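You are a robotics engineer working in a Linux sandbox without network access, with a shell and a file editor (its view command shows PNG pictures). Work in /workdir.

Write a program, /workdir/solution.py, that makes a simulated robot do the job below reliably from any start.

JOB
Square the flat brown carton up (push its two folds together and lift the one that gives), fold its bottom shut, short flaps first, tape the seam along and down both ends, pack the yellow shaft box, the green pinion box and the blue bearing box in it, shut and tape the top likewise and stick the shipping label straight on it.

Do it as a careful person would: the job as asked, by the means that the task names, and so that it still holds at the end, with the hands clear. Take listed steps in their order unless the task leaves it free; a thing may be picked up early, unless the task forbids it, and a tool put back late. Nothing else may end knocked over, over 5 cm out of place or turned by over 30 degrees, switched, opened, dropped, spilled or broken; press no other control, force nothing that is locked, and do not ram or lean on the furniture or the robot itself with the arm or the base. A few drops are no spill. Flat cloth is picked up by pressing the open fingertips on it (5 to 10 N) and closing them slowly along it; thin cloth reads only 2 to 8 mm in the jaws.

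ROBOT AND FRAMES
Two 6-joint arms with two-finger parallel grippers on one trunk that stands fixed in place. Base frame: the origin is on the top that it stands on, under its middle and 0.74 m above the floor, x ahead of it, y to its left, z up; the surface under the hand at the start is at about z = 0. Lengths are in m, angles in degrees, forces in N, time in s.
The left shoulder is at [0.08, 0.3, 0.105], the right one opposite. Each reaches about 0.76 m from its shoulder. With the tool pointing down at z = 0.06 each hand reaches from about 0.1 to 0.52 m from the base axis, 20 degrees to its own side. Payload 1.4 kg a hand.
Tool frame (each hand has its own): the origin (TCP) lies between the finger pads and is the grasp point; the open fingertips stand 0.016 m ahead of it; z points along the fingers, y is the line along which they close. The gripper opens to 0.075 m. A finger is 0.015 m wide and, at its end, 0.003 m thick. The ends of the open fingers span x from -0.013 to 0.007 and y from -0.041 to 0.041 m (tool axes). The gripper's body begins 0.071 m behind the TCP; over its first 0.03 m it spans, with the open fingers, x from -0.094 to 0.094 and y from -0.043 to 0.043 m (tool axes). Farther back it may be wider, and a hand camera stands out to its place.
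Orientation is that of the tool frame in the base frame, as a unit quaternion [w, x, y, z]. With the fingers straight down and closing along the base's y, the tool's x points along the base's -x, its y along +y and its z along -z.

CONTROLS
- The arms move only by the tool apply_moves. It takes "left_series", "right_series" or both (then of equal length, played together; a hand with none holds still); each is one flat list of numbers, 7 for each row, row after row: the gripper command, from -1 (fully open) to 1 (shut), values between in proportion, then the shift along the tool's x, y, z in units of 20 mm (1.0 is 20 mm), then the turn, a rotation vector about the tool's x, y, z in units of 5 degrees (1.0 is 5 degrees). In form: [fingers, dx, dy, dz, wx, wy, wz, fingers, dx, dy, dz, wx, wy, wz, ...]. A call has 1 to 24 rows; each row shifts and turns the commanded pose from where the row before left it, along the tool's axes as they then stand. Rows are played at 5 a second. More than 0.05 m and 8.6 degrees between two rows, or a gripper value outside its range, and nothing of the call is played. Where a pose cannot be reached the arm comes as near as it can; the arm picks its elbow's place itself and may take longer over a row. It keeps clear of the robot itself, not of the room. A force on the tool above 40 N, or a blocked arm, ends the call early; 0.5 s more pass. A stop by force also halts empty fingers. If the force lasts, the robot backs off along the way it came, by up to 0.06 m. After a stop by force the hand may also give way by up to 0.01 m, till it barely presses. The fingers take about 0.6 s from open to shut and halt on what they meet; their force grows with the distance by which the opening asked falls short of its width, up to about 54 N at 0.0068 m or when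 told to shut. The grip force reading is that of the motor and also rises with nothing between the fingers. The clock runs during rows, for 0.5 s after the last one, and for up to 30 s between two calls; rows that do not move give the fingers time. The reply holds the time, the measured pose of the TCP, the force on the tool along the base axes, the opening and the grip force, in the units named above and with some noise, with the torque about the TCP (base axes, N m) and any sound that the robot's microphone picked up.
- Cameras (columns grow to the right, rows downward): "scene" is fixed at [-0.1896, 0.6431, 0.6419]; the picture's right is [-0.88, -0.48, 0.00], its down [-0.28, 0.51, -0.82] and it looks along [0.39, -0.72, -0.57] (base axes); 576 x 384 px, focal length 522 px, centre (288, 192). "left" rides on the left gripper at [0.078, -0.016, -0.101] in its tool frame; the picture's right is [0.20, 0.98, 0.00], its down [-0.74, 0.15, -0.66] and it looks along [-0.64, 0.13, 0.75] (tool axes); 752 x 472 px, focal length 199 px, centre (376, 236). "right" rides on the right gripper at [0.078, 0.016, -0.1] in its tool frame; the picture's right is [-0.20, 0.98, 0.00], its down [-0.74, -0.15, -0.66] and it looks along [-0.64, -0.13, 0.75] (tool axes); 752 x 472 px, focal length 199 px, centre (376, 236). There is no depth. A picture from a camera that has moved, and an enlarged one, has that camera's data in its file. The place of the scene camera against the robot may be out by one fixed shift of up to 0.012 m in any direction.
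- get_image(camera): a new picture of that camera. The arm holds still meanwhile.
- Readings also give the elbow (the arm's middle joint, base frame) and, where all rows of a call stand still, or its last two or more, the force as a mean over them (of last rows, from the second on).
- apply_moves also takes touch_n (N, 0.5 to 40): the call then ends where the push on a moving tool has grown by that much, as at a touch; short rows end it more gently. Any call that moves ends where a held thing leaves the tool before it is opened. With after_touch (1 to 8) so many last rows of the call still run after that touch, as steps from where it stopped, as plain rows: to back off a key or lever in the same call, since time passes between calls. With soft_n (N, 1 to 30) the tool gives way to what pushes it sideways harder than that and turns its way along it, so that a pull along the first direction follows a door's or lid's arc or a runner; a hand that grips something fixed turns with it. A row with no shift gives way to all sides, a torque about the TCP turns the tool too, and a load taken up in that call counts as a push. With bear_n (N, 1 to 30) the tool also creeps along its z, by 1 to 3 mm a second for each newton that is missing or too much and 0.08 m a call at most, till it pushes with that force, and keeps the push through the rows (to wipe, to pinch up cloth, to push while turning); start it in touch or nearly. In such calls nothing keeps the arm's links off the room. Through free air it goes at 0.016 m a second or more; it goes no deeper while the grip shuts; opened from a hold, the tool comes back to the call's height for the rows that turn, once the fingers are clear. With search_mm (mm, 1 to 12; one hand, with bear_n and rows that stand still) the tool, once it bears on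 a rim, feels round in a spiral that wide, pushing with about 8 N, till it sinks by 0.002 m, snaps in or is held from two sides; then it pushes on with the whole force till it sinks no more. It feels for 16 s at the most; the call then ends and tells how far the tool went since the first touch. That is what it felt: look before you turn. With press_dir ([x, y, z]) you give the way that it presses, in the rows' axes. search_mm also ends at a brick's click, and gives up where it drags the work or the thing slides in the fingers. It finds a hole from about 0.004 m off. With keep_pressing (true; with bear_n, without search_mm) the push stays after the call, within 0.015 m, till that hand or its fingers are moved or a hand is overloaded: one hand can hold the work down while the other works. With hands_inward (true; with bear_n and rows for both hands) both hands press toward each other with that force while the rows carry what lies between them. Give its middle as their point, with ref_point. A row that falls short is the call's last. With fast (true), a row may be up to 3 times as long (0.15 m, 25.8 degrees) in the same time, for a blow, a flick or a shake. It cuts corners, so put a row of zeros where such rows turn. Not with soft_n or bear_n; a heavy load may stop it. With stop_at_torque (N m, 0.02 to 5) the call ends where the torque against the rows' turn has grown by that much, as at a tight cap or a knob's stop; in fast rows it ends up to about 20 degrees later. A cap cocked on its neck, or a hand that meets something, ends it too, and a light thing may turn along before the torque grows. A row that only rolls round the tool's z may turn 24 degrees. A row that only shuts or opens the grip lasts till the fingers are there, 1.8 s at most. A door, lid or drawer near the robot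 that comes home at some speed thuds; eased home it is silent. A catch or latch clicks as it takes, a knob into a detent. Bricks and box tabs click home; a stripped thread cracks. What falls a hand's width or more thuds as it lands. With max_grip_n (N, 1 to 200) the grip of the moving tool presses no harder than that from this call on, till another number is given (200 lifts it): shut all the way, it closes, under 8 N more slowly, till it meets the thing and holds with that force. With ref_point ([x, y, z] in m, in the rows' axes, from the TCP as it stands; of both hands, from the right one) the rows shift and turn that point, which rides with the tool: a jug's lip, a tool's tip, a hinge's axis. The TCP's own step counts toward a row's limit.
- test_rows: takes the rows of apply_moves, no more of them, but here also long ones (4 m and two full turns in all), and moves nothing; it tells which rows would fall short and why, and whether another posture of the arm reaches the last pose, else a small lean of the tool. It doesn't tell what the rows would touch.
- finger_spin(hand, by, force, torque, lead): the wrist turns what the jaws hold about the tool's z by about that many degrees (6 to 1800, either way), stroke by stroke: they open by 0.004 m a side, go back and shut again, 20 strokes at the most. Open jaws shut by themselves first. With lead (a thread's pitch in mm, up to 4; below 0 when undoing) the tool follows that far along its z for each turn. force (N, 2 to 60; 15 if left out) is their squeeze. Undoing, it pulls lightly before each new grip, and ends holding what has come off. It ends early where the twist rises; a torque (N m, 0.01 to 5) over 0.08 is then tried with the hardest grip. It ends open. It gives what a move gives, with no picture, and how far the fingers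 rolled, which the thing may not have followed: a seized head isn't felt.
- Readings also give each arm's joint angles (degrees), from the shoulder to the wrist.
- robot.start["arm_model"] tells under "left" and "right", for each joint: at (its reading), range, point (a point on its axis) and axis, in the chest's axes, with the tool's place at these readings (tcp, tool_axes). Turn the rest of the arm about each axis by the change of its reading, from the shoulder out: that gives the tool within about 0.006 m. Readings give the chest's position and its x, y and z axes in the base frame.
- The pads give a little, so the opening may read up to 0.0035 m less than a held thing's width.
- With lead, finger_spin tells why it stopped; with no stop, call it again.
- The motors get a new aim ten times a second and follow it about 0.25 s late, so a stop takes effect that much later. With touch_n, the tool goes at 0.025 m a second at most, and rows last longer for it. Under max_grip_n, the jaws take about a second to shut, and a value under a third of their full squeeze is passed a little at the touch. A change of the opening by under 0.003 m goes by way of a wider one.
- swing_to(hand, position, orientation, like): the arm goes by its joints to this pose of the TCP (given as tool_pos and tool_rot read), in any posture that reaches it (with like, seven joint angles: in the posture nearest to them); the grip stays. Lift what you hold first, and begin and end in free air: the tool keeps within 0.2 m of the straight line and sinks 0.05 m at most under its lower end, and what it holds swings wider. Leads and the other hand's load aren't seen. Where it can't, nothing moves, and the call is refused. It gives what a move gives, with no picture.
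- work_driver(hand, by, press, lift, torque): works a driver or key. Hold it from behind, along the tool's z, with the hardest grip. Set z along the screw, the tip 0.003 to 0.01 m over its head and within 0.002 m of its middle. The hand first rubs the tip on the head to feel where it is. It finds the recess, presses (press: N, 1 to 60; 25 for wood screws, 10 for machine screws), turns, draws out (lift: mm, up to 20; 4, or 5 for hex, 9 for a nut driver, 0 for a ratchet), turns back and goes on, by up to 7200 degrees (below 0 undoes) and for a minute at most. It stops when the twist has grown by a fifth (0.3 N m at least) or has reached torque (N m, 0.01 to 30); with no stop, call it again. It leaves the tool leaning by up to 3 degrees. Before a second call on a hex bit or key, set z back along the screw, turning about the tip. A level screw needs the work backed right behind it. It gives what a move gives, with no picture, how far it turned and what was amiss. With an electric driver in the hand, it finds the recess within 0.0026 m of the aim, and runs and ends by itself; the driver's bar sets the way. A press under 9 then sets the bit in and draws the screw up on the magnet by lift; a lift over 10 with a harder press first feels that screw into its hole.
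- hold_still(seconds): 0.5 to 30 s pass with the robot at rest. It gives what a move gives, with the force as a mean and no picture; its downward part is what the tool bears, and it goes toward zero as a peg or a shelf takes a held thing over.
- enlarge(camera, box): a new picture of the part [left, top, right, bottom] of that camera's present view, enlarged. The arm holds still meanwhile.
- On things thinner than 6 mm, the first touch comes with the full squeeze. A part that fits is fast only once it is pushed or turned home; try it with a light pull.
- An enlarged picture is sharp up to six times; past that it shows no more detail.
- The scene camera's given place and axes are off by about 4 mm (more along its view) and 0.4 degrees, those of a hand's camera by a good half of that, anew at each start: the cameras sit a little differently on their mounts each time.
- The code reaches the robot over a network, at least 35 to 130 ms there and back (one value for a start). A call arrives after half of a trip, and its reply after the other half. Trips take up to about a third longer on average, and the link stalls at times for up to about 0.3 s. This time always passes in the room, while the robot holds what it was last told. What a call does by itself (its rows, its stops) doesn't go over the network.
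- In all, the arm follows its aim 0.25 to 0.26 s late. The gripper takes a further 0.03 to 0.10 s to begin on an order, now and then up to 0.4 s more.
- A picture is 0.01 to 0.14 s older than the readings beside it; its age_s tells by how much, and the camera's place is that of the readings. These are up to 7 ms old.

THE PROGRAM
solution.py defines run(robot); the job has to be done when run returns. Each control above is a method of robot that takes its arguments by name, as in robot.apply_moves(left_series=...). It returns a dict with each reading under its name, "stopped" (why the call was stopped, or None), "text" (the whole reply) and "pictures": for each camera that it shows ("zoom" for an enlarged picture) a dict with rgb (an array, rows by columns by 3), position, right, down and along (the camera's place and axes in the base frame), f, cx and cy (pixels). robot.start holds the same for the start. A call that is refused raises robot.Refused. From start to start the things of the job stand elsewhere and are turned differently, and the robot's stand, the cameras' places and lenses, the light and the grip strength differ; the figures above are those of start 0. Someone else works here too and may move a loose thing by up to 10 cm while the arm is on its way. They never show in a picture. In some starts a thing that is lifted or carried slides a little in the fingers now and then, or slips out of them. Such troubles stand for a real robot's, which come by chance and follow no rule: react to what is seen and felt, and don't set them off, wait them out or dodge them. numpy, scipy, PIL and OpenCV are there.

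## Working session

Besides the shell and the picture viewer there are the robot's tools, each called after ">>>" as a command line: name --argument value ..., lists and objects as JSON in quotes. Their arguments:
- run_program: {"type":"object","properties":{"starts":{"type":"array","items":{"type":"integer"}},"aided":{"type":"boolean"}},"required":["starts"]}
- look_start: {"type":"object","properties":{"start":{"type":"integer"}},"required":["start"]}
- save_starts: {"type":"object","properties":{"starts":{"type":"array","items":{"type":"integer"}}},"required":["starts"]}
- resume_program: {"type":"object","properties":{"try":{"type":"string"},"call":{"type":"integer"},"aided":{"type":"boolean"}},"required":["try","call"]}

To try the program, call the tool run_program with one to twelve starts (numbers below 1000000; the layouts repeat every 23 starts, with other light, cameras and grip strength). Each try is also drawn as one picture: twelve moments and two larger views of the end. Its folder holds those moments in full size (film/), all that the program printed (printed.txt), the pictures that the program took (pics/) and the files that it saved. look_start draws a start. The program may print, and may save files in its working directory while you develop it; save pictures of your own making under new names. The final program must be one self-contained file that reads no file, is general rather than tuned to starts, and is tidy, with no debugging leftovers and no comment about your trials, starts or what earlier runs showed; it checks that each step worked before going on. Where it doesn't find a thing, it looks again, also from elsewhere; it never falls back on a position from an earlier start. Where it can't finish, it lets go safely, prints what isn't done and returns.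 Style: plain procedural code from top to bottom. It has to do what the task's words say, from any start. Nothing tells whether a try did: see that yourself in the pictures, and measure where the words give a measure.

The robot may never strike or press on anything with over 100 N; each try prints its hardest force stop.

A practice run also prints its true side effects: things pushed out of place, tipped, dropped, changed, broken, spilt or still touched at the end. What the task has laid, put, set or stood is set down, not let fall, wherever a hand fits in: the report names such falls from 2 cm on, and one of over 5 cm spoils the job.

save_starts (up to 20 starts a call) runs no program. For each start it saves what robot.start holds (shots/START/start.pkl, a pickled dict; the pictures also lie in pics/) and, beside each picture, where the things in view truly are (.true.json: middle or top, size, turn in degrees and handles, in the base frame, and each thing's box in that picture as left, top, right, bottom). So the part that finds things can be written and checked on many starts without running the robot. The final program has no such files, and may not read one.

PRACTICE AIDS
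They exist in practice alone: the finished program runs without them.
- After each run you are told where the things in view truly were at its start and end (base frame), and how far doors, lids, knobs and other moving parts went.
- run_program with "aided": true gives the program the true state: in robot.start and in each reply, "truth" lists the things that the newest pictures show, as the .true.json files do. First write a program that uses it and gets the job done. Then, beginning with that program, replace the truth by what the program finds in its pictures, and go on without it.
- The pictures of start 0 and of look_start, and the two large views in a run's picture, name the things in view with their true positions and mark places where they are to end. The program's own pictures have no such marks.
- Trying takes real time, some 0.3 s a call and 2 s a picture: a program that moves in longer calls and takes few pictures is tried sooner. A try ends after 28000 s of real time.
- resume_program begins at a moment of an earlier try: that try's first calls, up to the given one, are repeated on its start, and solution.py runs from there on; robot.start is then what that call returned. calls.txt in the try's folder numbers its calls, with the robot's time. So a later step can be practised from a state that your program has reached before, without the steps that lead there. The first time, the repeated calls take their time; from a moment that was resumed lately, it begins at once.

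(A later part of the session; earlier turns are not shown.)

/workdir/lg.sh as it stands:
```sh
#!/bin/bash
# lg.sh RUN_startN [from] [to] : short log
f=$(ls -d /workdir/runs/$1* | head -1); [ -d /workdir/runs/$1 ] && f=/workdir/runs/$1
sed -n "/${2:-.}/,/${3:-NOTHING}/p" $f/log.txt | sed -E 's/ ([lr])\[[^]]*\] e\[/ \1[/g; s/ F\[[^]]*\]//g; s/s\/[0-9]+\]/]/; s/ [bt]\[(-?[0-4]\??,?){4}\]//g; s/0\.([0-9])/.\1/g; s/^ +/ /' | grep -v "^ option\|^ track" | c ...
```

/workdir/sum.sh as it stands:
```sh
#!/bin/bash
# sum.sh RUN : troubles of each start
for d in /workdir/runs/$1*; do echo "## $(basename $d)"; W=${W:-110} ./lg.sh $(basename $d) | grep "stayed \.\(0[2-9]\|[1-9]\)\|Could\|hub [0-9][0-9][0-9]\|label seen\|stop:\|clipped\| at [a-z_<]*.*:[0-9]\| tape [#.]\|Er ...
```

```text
truly, at the start (base frame, m): yellow shaft box middle [0.253, 0.248, 0.017], turned -156.0 degrees; flat brown carton inside top [0.114, -0.049, 0.089], turned -111.0 degrees; green pinion box middle [0.158, 0.142, 0.015], turned 144.0 degrees; blue bearing box middle [0.04, 0.132, 0.01], turned -79.0 degrees; shipping label middle [0.323, -0.422, 0.075], turned -115.0 degrees; label feeder middle [0.353, -0.436, 0.038], turned -115.0 degrees; red tape gun middle [0.159, -0.549, 0.029], turned 83.0 degrees; flat brown carton back top flap middle [0.183, -0.257, 0.012], turned to 0.0 degrees (shut 90.0, open 0.0); leaflet middle [0.419, -0.103, 0.133], turned -104.0 degrees; flat brown carton back wall middle [0.095, -0.223, 0.012], turned to 178.0 degrees (shut 90.0, open 0.0); flat brown carton front top flap middle [0.243, -0.098, 0.002], turned to 0.0 degrees (shut 90.0, open 0.0); flat brown carton left top flap middle [0.252, -0.064, 0.009], turned to 0.0 degrees (shut 90.0, open 0.0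); flat brown carton left wall middle [0.168, -0.032, 0.009], turned to 2.0 degrees (shut 90.0, open 0.0); flat brown carton left bottom flap middle [0.084, 0.0, 0.009], turned to 0.0 degrees (shut 90.0, open 0.0); flat brown carton back bottom flap middle [0.008, -0.19, 0.012], turned to 0.0 degrees (shut 90.0, open 0.0)
truly, at the end (base frame, m): flat brown carton middle [0.165, 0.029, 0.052], turned 69.0 degrees; shipping label middle [0.36, -0.267, 0.0], turned -154.0 degrees; label feeder middle [0.353, -0.435, 0.038], turned -116.0 degrees; flat brown carton right top flap middle [0.274, 0.071, 0.099], turned to 89.9 degrees (shut 90.0, open 0.0); leaflet middle [0.508, -0.156, 0.133], turned -88.0 degrees; flat brown carton right wall middle [0.29, 0.111, 0.052], turned to 89.9 degrees (shut 90.0, open 0.0); flat brown carton front top flap middle [0.205, 0.013, 0.103], turned to 90.2 degrees (shut 90.0, open 0.0); red tape gun middle [0.489, 0.301, 0.029], turned -89.0 degrees; flat brown carton back top flap middle [0.287, -0.018, 0.103], turned to 90.2 degrees (shut 90.0, open 0.0)
truly, parts that move: flat brown carton back top flap turns from 90 (shut) to 0 (open) degrees: 0 at the start, -1.5 to 90.3 on the way, 90.2 at the end; flat brown carton back wall turns from 90 (shut) to 0 (open) degrees: 178 at the start, 45 to 178 on the way, 90.1 at the end; flat brown carton front top flap turns from 90 (shut) to 0 (open) degrees: 0 at the start, -1 to 90.3 on the way, 90.2 at the end; flat brown carton left top flap turns from 90 (shut) to 0 (open) degrees: 0 at the start, 0 to 148.6 on the way, 89.9 at the end; flat brown carton left wall turns from 90 (shut) to 0 (open) degrees: 2 at the start, 2 to 135 on the way, 89.9 at the end; flat brown carton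 left bottom flap turns from 90 (shut) to 0 (open) degrees: 0 at the start, 0 to 152.6 on the way, 89.8 at the end; flat brown carton back bottom flap turns from 90 (shut) to 0 (open) degrees: 0 at the start, -1.7 to 90.3 on the way, 90 at the end; flat brown carton front bottom flap turns from 90 (shut) to 0 (open) degrees: 0 at the start, 0 to 90.3 on the way, 90 at the end

start 235: the program ran to its end; ended at 984 s after 613 calls; force stops 0; side effects: none; picture: runs/084_start235/film.png
truly, at the start (base frame, m): flat brown carton middle [0.316, 0.24, 0.002], turned 101.0 degrees; yellow shaft box middle [0.191, 0.015, 0.017], turned -5.0 degrees; flat brown carton inside top [0.359, 0.249, 0.089], turned 101.0 degrees; green pinion box middle [0.181, -0.083, 0.015], turned -57.0 degrees; blue bearing box middle [0.326, -0.017, 0.01], turned 109.0 degrees; shipping label middle [0.085, 0.606, 0.075], turned 89.0 degrees; flat brown carton front bottom flap middle [0.408, 0.258, 0.002], turned to 0.0 degrees (shut 90.0, open 0.0); flat brown carton left bottom flap middle [0.411, 0.223, 0.009], turned to 0.0 degrees (shut 90.0, open 0.0); flat brown carton left wall middle [0.322, 0.206, 0.009], turned to 2.0 degrees (shut 90.0, open 0.0); flat brown carton back bottom flap middle [0.374, 0.425, 0.012], turned to 0.0 degrees (shut 90.0, open 0.0); flat brown carton back wall middle [0.282, 0.407, 0.012], turned to 178.0 degrees (shut 90.0, open 0.0); flat brown carton front top flap middle [0.224, 0.222, 0.002], turned to 0.0 degrees (shut 90.0, open 0.0); flat brown carton left top flap middle [0.234, 0.188, 0.009], turned to 0.0 degrees (shut 90.0, open 0.0); flat brown carton back top flap middle [0.19, 0.388, 0.012], turned to 0.0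 degrees (shut 90.0, open 0.0); red tape gun middle [0.264, 0.67, 0.029], turned -90.0 degrees
truly, at the end (base frame, m): flat brown carton middle [0.282, -0.07, 0.052], turned -155.0 degrees; shipping label middle [0.256, -0.032, 0.105], turned -64.0 degrees; flat brown carton left top flap middle [0.316, 0.042, 0.099], turned to 89.7 degrees (shut 90.0, open 0.0); flat brown carton back top flap middle [0.227, 0.048, 0.103], turned to 90.0 degrees (shut 90.0, open 0.0); flat brown carton front top flap middle [0.264, -0.031, 0.103], turned to 90.0 degrees (shut 90.0, open 0.0); flat brown carton left wall middle [0.355, 0.061, 0.052], turned to 90.0 degrees (shut 90.0, open 0.0); flat brown carton back wall middle [0.208, 0.087, 0.052], turned to 90.0 degrees (shut 90.0, open 0.0); flat brown carton right top flap middle [0.174, -0.026, 0.098], turned to 91.0 degrees (shut 90.0, open 0.0)
truly, parts that move: flat brown carton front bottom flap turns from 90 (shut) to 0 (open) degrees: 0 at the start, 0 to 90.3 on the way, 90 at the end; flat brown carton left bottom flap turns from 90 (shut) to 0 (open) degrees: 0 at the start, 0 to 147.4 on the way, 89.7 at the end; flat brown carton left wall turns from 90 (shut) to 0 (open) degrees: 2 at the start, 2 to 135 on the way, 90 at the end; flat brown carton back bottom flap turns from 90 (shut) to 0 (open) degrees: 0 at the start, 0 to 90.3 on the way, 90 at the end; flat brown carton back wall turns from 90 (shut) to 0 (open) degrees: 178 at the start, 45 to 178 on the way, 90 at the end; flat brown carton front top flap turns from 90 (shut) to 0 (open) degrees: 0 at the start, -1 to 90.3 on the way, 90 at the end; flat brown carton left top flap turns from 90 (shut) to 0 (open) degrees: 0 at the start, 0 to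 126 on the way, 89.7 at the end; flat brown carton back top flap turns from 90 (shut) to 0 (open) degrees: 0 at the start, -1.4 to 90.3 on the way, 90 at the end

start 217: the program ran to its end; ended at 829 s after 497 calls; force stops 0; side effects: none; picture: runs/084_start217/film.png
truly, at the start (base frame, m): flat brown carton middle [0.235, 0.155, 0.002], turned 90.0 degrees; flat brown carton inside top [0.28, 0.155, 0.089], turned 90.0 degrees; green pinion box middle [0.375, -0.13, 0.015], turned 85.0 degrees; blue bearing box middle [0.262, -0.043, 0.01], turned -55.0 degrees; shipping label middle [0.092, 0.55, 0.075], turned 90.0 degrees; flat brown carton back bottom flap middle [0.329, 0.325, 0.012], turned to 0.0 degrees (shut 90.0, open 0.0); flat brown carton front bottom flap middle [0.329, 0.155, 0.002], turned to 0.0 degrees (shut 90.0, open 0.0); flat brown carton back wall middle [0.235, 0.325, 0.012], turned to 178.0 degrees (shut 90.0, open 0.0); flat brown carton left bottom flap middle [0.325, 0.12, 0.009], turned to 0.0 degrees (shut 90.0, open 0.0); flat brown carton left wall middle [0.235, 0.12, 0.009], turned to 2.0 degrees (shut 90.0, open 0.0); flat brown carton back top flap middle [0.141, 0.325, 0.012], turned to 0.0 degrees (shut 90.0, open 0.0); flat brown carton front top flap middle [0.141, 0.155, 0.002], turned to 0.0 degrees (shut 90.0, open 0.0); flat brown carton left top flap middle [0.145, 0.12, 0.009], turned to 0.0 degrees (shut 90.0, open 0.0); red tape gun middle [0.28, 0.636, 0.029], turned -82.0 degrees; label feeder middle [0.059, 0.55, 0.038], turned 90.0 degrees
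truly, at the end (base frame, m): flat brown carton middle [0.28, -0.079, 0.052], turned -155.0 degrees; shipping label middle [0.257, -0.042, 0.105], turned -63.0 degrees; flat brown carton front top flap middle [0.262, -0.039, 0.103], turned to 90.2 degrees (shut 90.0, open 0.0); flat brown carton left top flap middle [0.313, 0.03, 0.099], turned to 89.9 degrees (shut 90.0, open 0.0); flat brown carton back top flap middle [0.22, 0.037, 0.103], turned to 90.0 degrees (shut 90.0, open 0.0); flat brown carton right top flap middle [0.169, -0.033, 0.099], turned to 89.9 degrees (shut 90.0, open 0.0); flat brown carton back wall middle [0.202, 0.076, 0.052], turned to 92.3 degrees (shut 90.0, open 0.0); flat brown carton left wall middle [0.352, 0.05, 0.052], turned to 87.7 degrees (shut 90.0, open 0.0)
truly, parts that move: flat brown carton back bottom flap turns from 90 (shut) to 0 (open) degrees: 0 at the start, 0 to 90.3 on the way, 90 at the end; flat brown carton front bottom flap turns from 90 (shut) to 0 (open) degrees: 0 at the start, 0 to 90.3 on the way, 90 at the end; flat brown carton back wall turns from 90 (shut) to 0 (open) degrees: 178 at the start, 45 to 178 on the way, 92.3 at the end; flat brown carton left bottom flap turns from 90 (shut) to 0 (open) degrees: 0 at the start, 0 to 148.3 on the way, 89.8 at the end; flat brown carton left wall turns from 90 (shut) to 0 (open) degrees: 2 at the start, 2 to 135 on the way, 87.7 at the end; flat brown carton back top flap turns from 90 (shut) to 0 (open) degrees: 0 at the start, -1.7 to 90.3 on the way, 90 at the end; flat brown carton front top flap turns from 90 (shut) to 0 (open) degrees: 0 at the start, 0 to 90.3 on the way, 90.2 at the end; flat brown carton left top flap turns from 90 (shut) to 0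 (open) degrees: 0 at the start, 0 to 122.8 on the way, 89.9 at the end

start 218: the program ran to its end; ended at 835 s after 517 calls; force stops 0; side effects: none; picture: runs/084_start218/film.png
truly, at the start (base frame, m): yellow shaft box middle [0.23, -0.067, 0.017], turned 133.0 degrees; flat brown carton inside top [0.23, 0.155, 0.089], turned 90.0 degrees; green pinion box middle [0.283, -0.255, 0.015], turned -67.0 degrees; blue bearing box middle [0.162, -0.211, 0.01], turned 132.0 degrees; shipping label middle [0.042, 0.55, 0.075], turned 90.0 degrees; flat brown carton back bottom flap middle [0.279, 0.325, 0.012], turned to 0.0 degrees (shut 90.0, open 0.0); flat brown carton front bottom flap middle [0.279, 0.155, 0.002], turned to 0.0 degrees (shut 90.0, open 0.0); flat brown carton back wall middle [0.185, 0.325, 0.012], turned to 178.0 degrees (shut 90.0, open 0.0); flat brown carton left bottom flap middle [0.275, 0.12, 0.009], turned to 0.0 degrees (shut 90.0, open 0.0); flat brown carton left wall middle [0.185, 0.12, 0.009], turned to 2.0 degrees (shut 90.0, open 0.0); flat brown carton back top flap middle [0.091, 0.325, 0.012], turned to 0.0 degrees (shut 90.0, open 0.0); flat brown carton front top flap middle [0.091, 0.155, 0.002], turned to 0.0 degrees (shut 90.0, open 0.0); flat brown carton left top flap middle [0.095, 0.12, 0.009], turned to 0.0 degrees (shut 90.0, open 0.0); red tape gun middle [0.23, 0.636, 0.029], turned -82.0 degrees
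truly, at the end (base frame, m): flat brown carton middle [0.28, -0.081, 0.052], turned -155.0 degrees; shipping label middle [0.244, -0.048, 0.106], turned -65.0 degrees; flat brown carton front top flap middle [0.262, -0.042, 0.103], turned to 89.9 degrees (shut 90.0, open 0.0); flat brown carton back top flap middle [0.22, 0.035, 0.103], turned to 90.0 degrees (shut 90.0, open 0.0); flat brown carton left top flap middle [0.313, 0.028, 0.099], turned to 89.7 degrees (shut 90.0, open 0.0); flat brown carton back wall middle [0.202, 0.074, 0.052], turned to 92.3 degrees (shut 90.0, open 0.0); flat brown carton right top flap middle [0.169, -0.035, 0.099], turned to 89.7 degrees (shut 90.0, open 0.0); flat brown carton left wall middle [0.352, 0.048, 0.052], turned to 87.7 degrees (shut 90.0, open 0.0)
truly, parts that move: flat brown carton back bottom flap turns from 90 (shut) to 0 (open) degrees: 0 at the start, -1.5 to 90.3 on the way, 90 at the end; flat brown carton front bottom flap turns from 90 (shut) to 0 (open) degrees: 0 at the start, -1.5 to 90.1 on the way, 90 at the end; flat brown carton back wall turns from 90 (shut) to 0 (open) degrees: 178 at the start, 45 to 178 on the way, 92.3 at the end; flat brown carton left bottom flap turns from 90 (shut) to 0 (open) degrees: 0 at the start, 0 to 153 on the way, 89.7 at the end; flat brown carton left wall turns from 90 (shut) to 0 (open) degrees: 2 at the start, 2 to 135 on the way, 87.7 at the end; flat brown carton back top flap turns from 90 (shut) to 0 (open) degrees: 0 at the start, -1.1 to 90.3 on the way, 90 at the end; flat brown carton front top flap turns from 90 (shut) to 0 (open) degrees: 0 at the start, 0 to 90.3 on the way, 89.9 at the end; flat brown carton left top flap turns from 90 (shut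) to 0 (open) degrees: 0 at the start, 0 to 123.1 on the way, 89.7 at the end

start 220: the program ran to its end; ended at 898 s after 526 calls; force stops 0; side effects: none; picture: runs/084_start220/film.png
truly, at the start (base frame, m): flat brown carton middle [0.185, 0.155, 0.002], turned 90.0 degrees; yellow shaft box middle [0.288, -0.213, 0.017], turned 74.0 degrees; flat brown carton inside top [0.23, 0.155, 0.089], turned 90.0 degrees; green pinion box middle [0.194, -0.046, 0.015], turned 143.0 degrees; blue bearing box middle [0.135, -0.189, 0.01], turned -52.0 degrees; shipping label middle [0.042, 0.55, 0.075], turned 90.0 degrees; flat brown carton back bottom flap middle [0.279, 0.325, 0.012], turned to 0.0 degrees (shut 90.0, open 0.0); flat brown carton front bottom flap middle [0.279, 0.155, 0.002], turned to 0.0 degrees (shut 90.0, open 0.0); flat brown carton back wall middle [0.185, 0.325, 0.012], turned to 178.0 degrees (shut 90.0, open 0.0); flat brown carton left bottom flap middle [0.275, 0.12, 0.009], turned to 0.0 degrees (shut 90.0, open 0.0); flat brown carton left wall middle [0.185, 0.12, 0.009], turned to 2.0 degrees (shut 90.0, open 0.0); flat brown carton back top flap middle [0.091, 0.325, 0.012], turned to 0.0 degrees (shut 90.0, open 0.0); flat brown carton front top flap middle [0.091, 0.155, 0.002], turned to 0.0 degrees (shut 90.0, open 0.0); red tape gun middle [0.23, 0.636, 0.029], turned -82.0 degrees; flat brown carton left top flap middle [0.095, 0.12, 0.009], turned to 0.0 degrees (shut 90.0, open 0.0)
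truly, at the end (base frame, m): flat brown carton middle [0.281, -0.079, 0.052], turned -156.0 degrees; shipping label middle [0.26, -0.04, 0.105], turned -66.0 degrees; flat brown carton front top flap middle [0.264, -0.039, 0.103], turned to 90.2 degrees (shut 90.0, open 0.0); flat brown carton left top flap middle [0.316, 0.031, 0.099], turned to 89.9 degrees (shut 90.0, open 0.0); flat brown carton back top flap middle [0.225, 0.039, 0.103], turned to 89.9 degrees (shut 90.0, open 0.0); flat brown carton right top flap middle [0.172, -0.032, 0.099], turned to 89.9 degrees (shut 90.0, open 0.0); flat brown carton back wall middle [0.207, 0.078, 0.053], turned to 91.3 degrees (shut 90.0, open 0.0); flat brown carton left wall middle [0.355, 0.05, 0.052], turned to 88.7 degrees (shut 90.0, open 0.0)
truly, parts that move: flat brown carton back bottom flap turns from 90 (shut) to 0 (open) degrees: 0 at the start, 0 to 90.3 on the way, 90 at the end; flat brown carton front bottom flap turns from 90 (shut) to 0 (open) degrees: 0 at the start, 0 to 90.3 on the way, 90 at the end; flat brown carton back wall turns from 90 (shut) to 0 (open) degrees: 178 at the start, 45 to 178 on the way, 91.3 at the end; flat brown carton left bottom flap turns from 90 (shut) to 0 (open) degrees: 0 at the start, 0 to 147.4 on the way, 89.8 at the end; flat brown carton left wall turns from 90 (shut) to 0 (open) degrees: 2 at the start, 2 to 135 on the way, 88.7 at the end; flat brown carton back top flap turns from 90 (shut) to 0 (open) degrees: 0 at the start, -1.4 to 90.3 on the way, 89.9 at the end; flat brown carton front top flap turns from 90 (shut) to 0 (open) degrees: 0 at the start, 0 to 90.3 on the way, 90.2 at the end; flat brown carton left top flap turns from 90 (shut) to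 0 (open) degrees: 0 at the start, 0 to 122.7 on the way, 89.9 at the end

start 222: the program ran to its end; ended at 880 s after 520 calls; force stops 0; side effects: none; picture: runs/084_start222/film.png
truly, at the start (base frame, m): flat brown carton middle [0.235, 0.205, 0.002], turned 90.0 degrees; yellow shaft box middle [0.323, 0.015, 0.017], turned 2.0 degrees; flat brown carton inside top [0.28, 0.205, 0.089], turned 90.0 degrees; green pinion box middle [0.379, -0.182, 0.015], turned -117.0 degrees; blue bearing box middle [0.176, -0.156, 0.01], turned -129.0 degrees; shipping label middle [0.092, 0.6, 0.075], turned 90.0 degrees; flat brown carton back bottom flap middle [0.329, 0.375, 0.012], turned to 0.0 degrees (shut 90.0, open 0.0); flat brown carton front bottom flap middle [0.329, 0.205, 0.002], turned to 0.0 degrees (shut 90.0, open 0.0); flat brown carton left bottom flap middle [0.325, 0.17, 0.009], turned to 0.0 degrees (shut 90.0, open 0.0); flat brown carton back wall middle [0.235, 0.375, 0.012], turned to 178.0 degrees (shut 90.0, open 0.0); flat brown carton left wall middle [0.235, 0.17, 0.009], turned to 2.0 degrees (shut 90.0, open 0.0); flat brown carton back top flap middle [0.141, 0.375, 0.012], turned to 0.0 degrees (shut 90.0, open 0.0); flat brown carton front top flap middle [0.141, 0.205, 0.002], turned to 0.0 degrees (shut 90.0, open 0.0); flat brown carton left top flap middle [0.145, 0.17, 0.009], turned to 0.0 degrees (shut 90.0, open 0.0); red tape gun middle [0.28, 0.686, 0.029], turned -82.0 degrees
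truly, at the end (base frame, m): flat brown carton middle [0.281, -0.076, 0.052], turned -155.0 degrees; shipping label middle [0.253, -0.035, 0.105], turned -63.0 degrees; flat brown carton front top flap middle [0.263, -0.037, 0.103], turned to 90.0 degrees (shut 90.0, open 0.0); flat brown carton back top flap middle [0.221, 0.04, 0.103], turned to 90.0 degrees (shut 90.0, open 0.0); flat brown carton left top flap middle [0.314, 0.034, 0.099], turned to 89.7 degrees (shut 90.0, open 0.0); flat brown carton right top flap middle [0.171, -0.032, 0.098], turned to 91.5 degrees (shut 90.0, open 0.0); flat brown carton back wall middle [0.203, 0.079, 0.052], turned to 91.5 degrees (shut 90.0, open 0.0); flat brown carton left wall middle [0.352, 0.054, 0.052], turned to 88.5 degrees (shut 90.0, open 0.0)
truly, parts that move: flat brown carton back bottom flap turns from 90 (shut) to 0 (open) degrees: 0 at the start, 0 to 90.3 on the way, 90 at the end; flat brown carton front bottom flap turns from 90 (shut) to 0 (open) degrees: 0 at the start, 0 to 90.2 on the way, 90 at the end; flat brown carton left bottom flap turns from 90 (shut) to 0 (open) degrees: 0 at the start, 0 to 153.3 on the way, 89.7 at the end; flat brown carton back wall turns from 90 (shut) to 0 (open) degrees: 178 at the start, 45 to 178 on the way, 91.5 at the end; flat brown carton left wall turns from 90 (shut) to 0 (open) degrees: 2 at the start, 2 to 135 on the way, 88.5 at the end; flat brown carton back top flap turns from 90 (shut) to 0 (open) degrees: 0 at the start, -1.5 to 90.3 on the way, 90 at the end; flat brown carton front top flap turns from 90 (shut) to 0 (open) degrees: 0 at the start, 0 to 90.3 on the way, 90 at the end; flat brown carton left top flap turns from 90 (shut) to 0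 (open) degrees: 0 at the start, 0 to 126.1 on the way, 89.7 at the end

start 223: the program ran to its end; ended at 827 s after 496 calls; force stops 0; side effects: none; picture: runs/084_start223/film.png
truly, at the start (base frame, m): yellow shaft box middle [0.186, -0.221, 0.017], turned -93.0 degrees; shipping label middle [0.042, 0.55, 0.075], turned 90.0 degrees; flat brown carton back bottom flap middle [0.279, 0.325, 0.012], turned to 0.0 degrees (shut 90.0, open 0.0); flat brown carton right bottom flap middle [0.275, 0.36, 0.005], turned to -0.0 degrees (shut 90.0, open 0.0); flat brown carton front bottom flap middle [0.279, 0.155, 0.002], turned to 0.0 degrees (shut 90.0, open 0.0); flat brown carton back wall middle [0.185, 0.325, 0.012], turned to 178.0 degrees (shut 90.0, open 0.0); flat brown carton left bottom flap middle [0.275, 0.12, 0.009], turned to 0.0 degrees (shut 90.0, open 0.0); flat brown carton right wall middle [0.185, 0.36, 0.005], turned to 2.0 degrees (shut 90.0, open 0.0); flat brown carton left wall middle [0.185, 0.12, 0.009], turned to 2.0 degrees (shut 90.0, open 0.0); flat brown carton back top flap middle [0.091, 0.325, 0.012], turned to 0.0 degrees (shut 90.0, open 0.0); flat brown carton right top flap middle [0.095, 0.36, 0.005], turned to -0.0 degrees (shut 90.0, open 0.0); flat brown carton front top flap middle [0.091, 0.155, 0.002], turned to 0.0 degrees (shut 90.0, open 0.0); red tape gun middle [0.23, 0.636, 0.029], turned -82.0 degrees; flat brown carton left top flap middle [0.095, 0.12, 0.009], turned to 0.0 degrees (shut 90.0, open 0.0)
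truly, at the end (base frame, m): flat brown carton middle [0.282, -0.077, 0.052], turned -155.0 degrees; shipping label middle [0.251, -0.042, 0.105], turned -64.0 degrees; flat brown carton front top flap middle [0.264, -0.038, 0.103], turned to 89.9 degrees (shut 90.0, open 0.0); flat brown carton left top flap middle [0.315, 0.032, 0.099], turned to 89.7 degrees (shut 90.0, open 0.0); flat brown carton back top flap middle [0.221, 0.039, 0.103], turned to 90.0 degrees (shut 90.0, open 0.0); flat brown carton back wall middle [0.203, 0.078, 0.052], turned to 92.2 degrees (shut 90.0, open 0.0); flat brown carton right top flap middle [0.17, -0.031, 0.099], turned to 89.7 degrees (shut 90.0, open 0.0); flat brown carton left wall middle [0.353, 0.052, 0.052], turned to 87.8 degrees (shut 90.0, open 0.0)
truly, parts that move: flat brown carton back bottom flap turns from 90 (shut) to 0 (open) degrees: 0 at the start, 0 to 90.3 on the way, 90 at the end; flat brown carton right bottom flap turns from 90 (shut) to 0 (open) degrees: -0 at the start, -0 to 151.7 on the way, 89.7 at the end; flat brown carton front bottom flap turns from 90 (shut) to 0 (open) degrees: 0 at the start, 0 to 90.2 on the way, 90 at the end; flat brown carton back wall turns from 90 (shut) to 0 (open) degrees: 178 at the start, 45 to 178 on the way, 92.2 at the end; flat brown carton left bottom flap turns from 90 (shut) to 0 (open) degrees: 0 at the start, 0 to 148.9 on the way, 89.7 at the end; flat brown carton right wall turns from 90 (shut) to 0 (open) degrees: 2 at the start, 2 to 91.8 on the way, 87.8 at the end; flat brown carton left wall turns from 90 (shut) to 0 (open) degrees: 2 at the start, 2 to 135 on the way, 87.8 at the end; flat brown carton back top flap turns from 90 (shut)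 to 0 (open) degrees: 0 at the start, -1.8 to 90.3 on the way, 90 at the end

start 224: the program ran to its end; ended at 882 s after 525 calls; force stops 0; side effects: none; picture: runs/084_start224/film.png
truly, at the start (base frame, m): flat brown carton middle [0.185, 0.155, 0.002], turned 90.0 degrees; yellow shaft box middle [0.15, -0.211, 0.017], turned 100.0 degrees; flat brown carton inside top [0.23, 0.155, 0.089], turned 90.0 degrees; green pinion box middle [0.253, -0.086, 0.015], turned 151.0 degrees; blue bearing box middle [0.152, -0.046, 0.01], turned 171.0 degrees; shipping label middle [0.042, 0.55, 0.075], turned 90.0 degrees; flat brown carton back bottom flap middle [0.279, 0.325, 0.012], turned to 0.0 degrees (shut 90.0, open 0.0); flat brown carton front bottom flap middle [0.279, 0.155, 0.002], turned to 0.0 degrees (shut 90.0, open 0.0); flat brown carton back wall middle [0.185, 0.325, 0.012], turned to 178.0 degrees (shut 90.0, open 0.0); flat brown carton left bottom flap middle [0.275, 0.12, 0.009], turned to 0.0 degrees (shut 90.0, open 0.0); flat brown carton left wall middle [0.185, 0.12, 0.009], turned to 2.0 degrees (shut 90.0, open 0.0); flat brown carton back top flap middle [0.091, 0.325, 0.012], turned to 0.0 degrees (shut 90.0, open 0.0); flat brown carton front top flap middle [0.091, 0.155, 0.002], turned to 0.0 degrees (shut 90.0, open 0.0); flat brown carton left top flap middle [0.095, 0.12, 0.009], turned to 0.0 degrees (shut 90.0, open 0.0); red tape gun middle [0.23, 0.636, 0.029], turned -82.0 degrees
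truly, at the end (base frame, m): flat brown carton middle [0.279, -0.082, 0.052], turned -155.0 degrees; shipping label middle [0.252, -0.045, 0.105], turned -63.0 degrees; flat brown carton front top flap middle [0.26, -0.043, 0.103], turned to 90.2 degrees (shut 90.0, open 0.0); flat brown carton back top flap middle [0.219, 0.034, 0.103], turned to 89.9 degrees (shut 90.0, open 0.0); flat brown carton left top flap middle [0.311, 0.028, 0.099], turned to 90.0 degrees (shut 90.0, open 0.0); flat brown carton right top flap middle [0.168, -0.038, 0.099], turned to 90.0 degrees (shut 90.0, open 0.0); flat brown carton back wall middle [0.2, 0.073, 0.052], turned to 91.6 degrees (shut 90.0, open 0.0); flat brown carton left wall middle [0.349, 0.048, 0.052], turned to 88.4 degrees (shut 90.0, open 0.0)
truly, parts that move: flat brown carton back bottom flap turns from 90 (shut) to 0 (open) degrees: 0 at the start, 0 to 90.3 on the way, 90 at the end; flat brown carton front bottom flap turns from 90 (shut) to 0 (open) degrees: 0 at the start, 0 to 90.3 on the way, 90 at the end; flat brown carton back wall turns from 90 (shut) to 0 (open) degrees: 178 at the start, 45 to 178 on the way, 91.6 at the end; flat brown carton left bottom flap turns from 90 (shut) to 0 (open) degrees: 0 at the start, 0 to 147.1 on the way, 89.8 at the end; flat brown carton left wall turns from 90 (shut) to 0 (open) degrees: 2 at the start, 2 to 135 on the way, 88.4 at the end; flat brown carton back top flap turns from 90 (shut) to 0 (open) degrees: 0 at the start, -1.1 to 90.3 on the way, 89.9 at the end; flat brown carton front top flap turns from 90 (shut) to 0 (open) degrees: 0 at the start, 0 to 90.3 on the way, 90.2 at the end; flat brown carton left top flap turns from 90 (shut) to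 0 (open) degrees: 0 at the start, -1.1 to 126.1 on the way, 90 at the end

start 229: the program ran to its end; ended at 893 s after 570 calls; force stops 0; side effects: none; picture: runs/084_start229/film.png
truly, at the start (base frame, m): yellow shaft box middle [0.18, -0.186, 0.017], turned -87.0 degrees; flat brown carton inside top [0.23, 0.155, 0.089], turned 90.0 degrees; green pinion box middle [0.203, -0.026, 0.015], turned -139.0 degrees; blue bearing box middle [0.321, -0.021, 0.01], turned -93.0 degrees; shipping label middle [0.042, 0.55, 0.075], turned 90.0 degrees; flat brown carton back bottom flap middle [0.279, 0.325, 0.012], turned to 0.0 degrees (shut 90.0, open 0.0); flat brown carton front bottom flap middle [0.279, 0.155, 0.002], turned to 0.0 degrees (shut 90.0, open 0.0); flat brown carton back wall middle [0.185, 0.325, 0.012], turned to 178.0 degrees (shut 90.0, open 0.0); flat brown carton left bottom flap middle [0.275, 0.12, 0.009], turned to 0.0 degrees (shut 90.0, open 0.0); flat brown carton left wall middle [0.185, 0.12, 0.009], turned to 2.0 degrees (shut 90.0, open 0.0); flat brown carton back top flap middle [0.091, 0.325, 0.012], turned to 0.0 degrees (shut 90.0, open 0.0); flat brown carton front top flap middle [0.091, 0.155, 0.002], turned to 0.0 degrees (shut 90.0, open 0.0); flat brown carton left top flap middle [0.095, 0.12, 0.009], turned to 0.0 degrees (shut 90.0, open 0.0); red tape gun middle [0.23, 0.636, 0.029], turned -82.0 degrees
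truly, at the end (base frame, m): flat brown carton middle [0.289, -0.068, 0.052], turned -153.0 degrees; shipping label middle [0.268, -0.031, 0.105], turned -62.0 degrees; flat brown carton back top flap middle [0.233, 0.05, 0.103], turned to 90.0 degrees (shut 90.0, open 0.0); flat brown carton left top flap middle [0.321, 0.046, 0.099], turned to 89.8 degrees (shut 90.0, open 0.0); flat brown carton front top flap middle [0.269, -0.029, 0.103], turned to 90.1 degrees (shut 90.0, open 0.0); flat brown carton back wall middle [0.214, 0.089, 0.052], turned to 89.1 degrees (shut 90.0, open 0.0); flat brown carton right top flap middle [0.181, -0.026, 0.099], turned to 89.8 degrees (shut 90.0, open 0.0); flat brown carton left wall middle [0.36, 0.065, 0.052], turned to 90.9 degrees (shut 90.0, open 0.0)
truly, parts that move: flat brown carton back bottom flap turns from 90 (shut) to 0 (open) degrees: 0 at the start, -0.6 to 90.3 on the way, 90 at the end; flat brown carton front bottom flap turns from 90 (shut) to 0 (open) degrees: 0 at the start, -0.8 to 90.3 on the way, 90 at the end; flat brown carton back wall turns from 90 (shut) to 0 (open) degrees: 178 at the start, 45 to 178 on the way, 89.1 at the end; flat brown carton left bottom flap turns from 90 (shut) to 0 (open) degrees: 0 at the start, 0 to 147.2 on the way, 89.7 at the end; flat brown carton left wall turns from 90 (shut) to 0 (open) degrees: 2 at the start, 2 to 135 on the way, 90.9 at the end; flat brown carton back top flap turns from 90 (shut) to 0 (open) degrees: 0 at the start, -1.8 to 90.3 on the way, 90 at the end; flat brown carton front top flap turns from 90 (shut) to 0 (open) degrees: 0 at the start, 0 to 90.3 on the way, 90.1 at the end; flat brown carton left top flap turns from 90 (shut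) to 0 (open) degrees: 0 at the start, 0 to 125.3 on the way, 89.8 at the end
```

```bash
cd /workdir && C=450 W=90 ./sum.sh 084 2>&1 | tail -60
```

```text
## 084_start209
TEXT 152 left hand out of reach, approached as far as the arm can: row 5 (row 5: the arm ;stop: left hand out of reach, approached as far as the arm can: row 5 (row 5: the arm wou;tape #+;TEXT 673 left hand out of reach, approached as far as the arm can: row 2 (row 2: the arm ;stop: left hand out of reach, approached as far as the arm can: row 2 (row 2: the arm wou;stayed .054 2179;Could not pack the boxes: the carton has been moved.;at pack:1758

## 084_start217
tape #+.#######;tape #+;label seen -2.6 8020;Done.;

## 084_start218
tape #+.#######;tape #+;label seen .0 7934;Done.;

## 084_start219
tape #+;stayed .026 226;stayed .027 226;stayed .023 212;tape #+;TEXT 890 right hand out of reach, approached as far as the arm can: row 8 (row 8: the arm;stop: right hand out of reach, approached as far as the arm can: row 8 (row 8: the arm wo;label seen .0 7963;Done.;

## 084_start220
hub 546 2769 2017 1993;tape #+;stop: aside -.011;tape #+;label seen .0 7754;Done.;

## 084_start222
2  tape #+;label seen -1.3 7736;Done.;

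## 084_start223
tape #+;tape #+.#+;label seen -2.0 7516;Done.;

## 084_start224
hub 290 2884 2470 1969;2  tape #+;label seen -1.6 7842;Done.;

## 084_start229
tape #+;stayed .029 1678;stayed .020 4673;tape #+.#+.########;label seen .0 7683;Done.;

## 084_start230
2  tape #+;label seen 1.3 8085;Done.;

## 084_start232
stop: (right hand): the arm was blocked;tape #+;TEXT 594 left hand out of reach, approached as far as the arm can: row 2 (row 2: the arm ;stop: left hand out of reach, approached as far as the arm can: row 2 (row 2: the arm wou;stayed .023 128;tape #+;Could not stick the label on: the right hand has no room.;at stick_label:2309 lay_label:2289 take_label:2238 best_option:719;Could not stick the label on: the right hand has no room.;at stick_label:

## 084_start235
3  stop: (left hand): the arm was blocked;stop: aside -.011;stop: (left hand): the arm was blocked;TEXT 410 right hand out of reach, approached as far as the arm can: row 1 (row 1: the arm;stop: right hand out of reach, approached as far as the arm can: row 1 (row 1: the arm wo;stop: aside -.011;stop: aside .022;stop: aside -.033;Could not tape the bottom: the tape does not take.;at tape_seam:2184 with_gun:2141 lay_tape:2125 stick:2057;stop: (lef
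```

```bash
cd /workdir; wc -l src/*.py
```

```text
    40 src/aid.py
    90 src/calibrate.py
   210 src/carton.py
   131 src/dbg.py
    28 src/dbgtail.py
   132 src/fit.py
   175 src/kin.py
   108 src/label.py
    73 src/main.py
   452 src/motion.py
    92 src/pictures.py
    67 src/room.py
   300 src/see.py
   130 src/shapes.py
   329 src/steps.py
   296 src/tape.py
  2653 total
```

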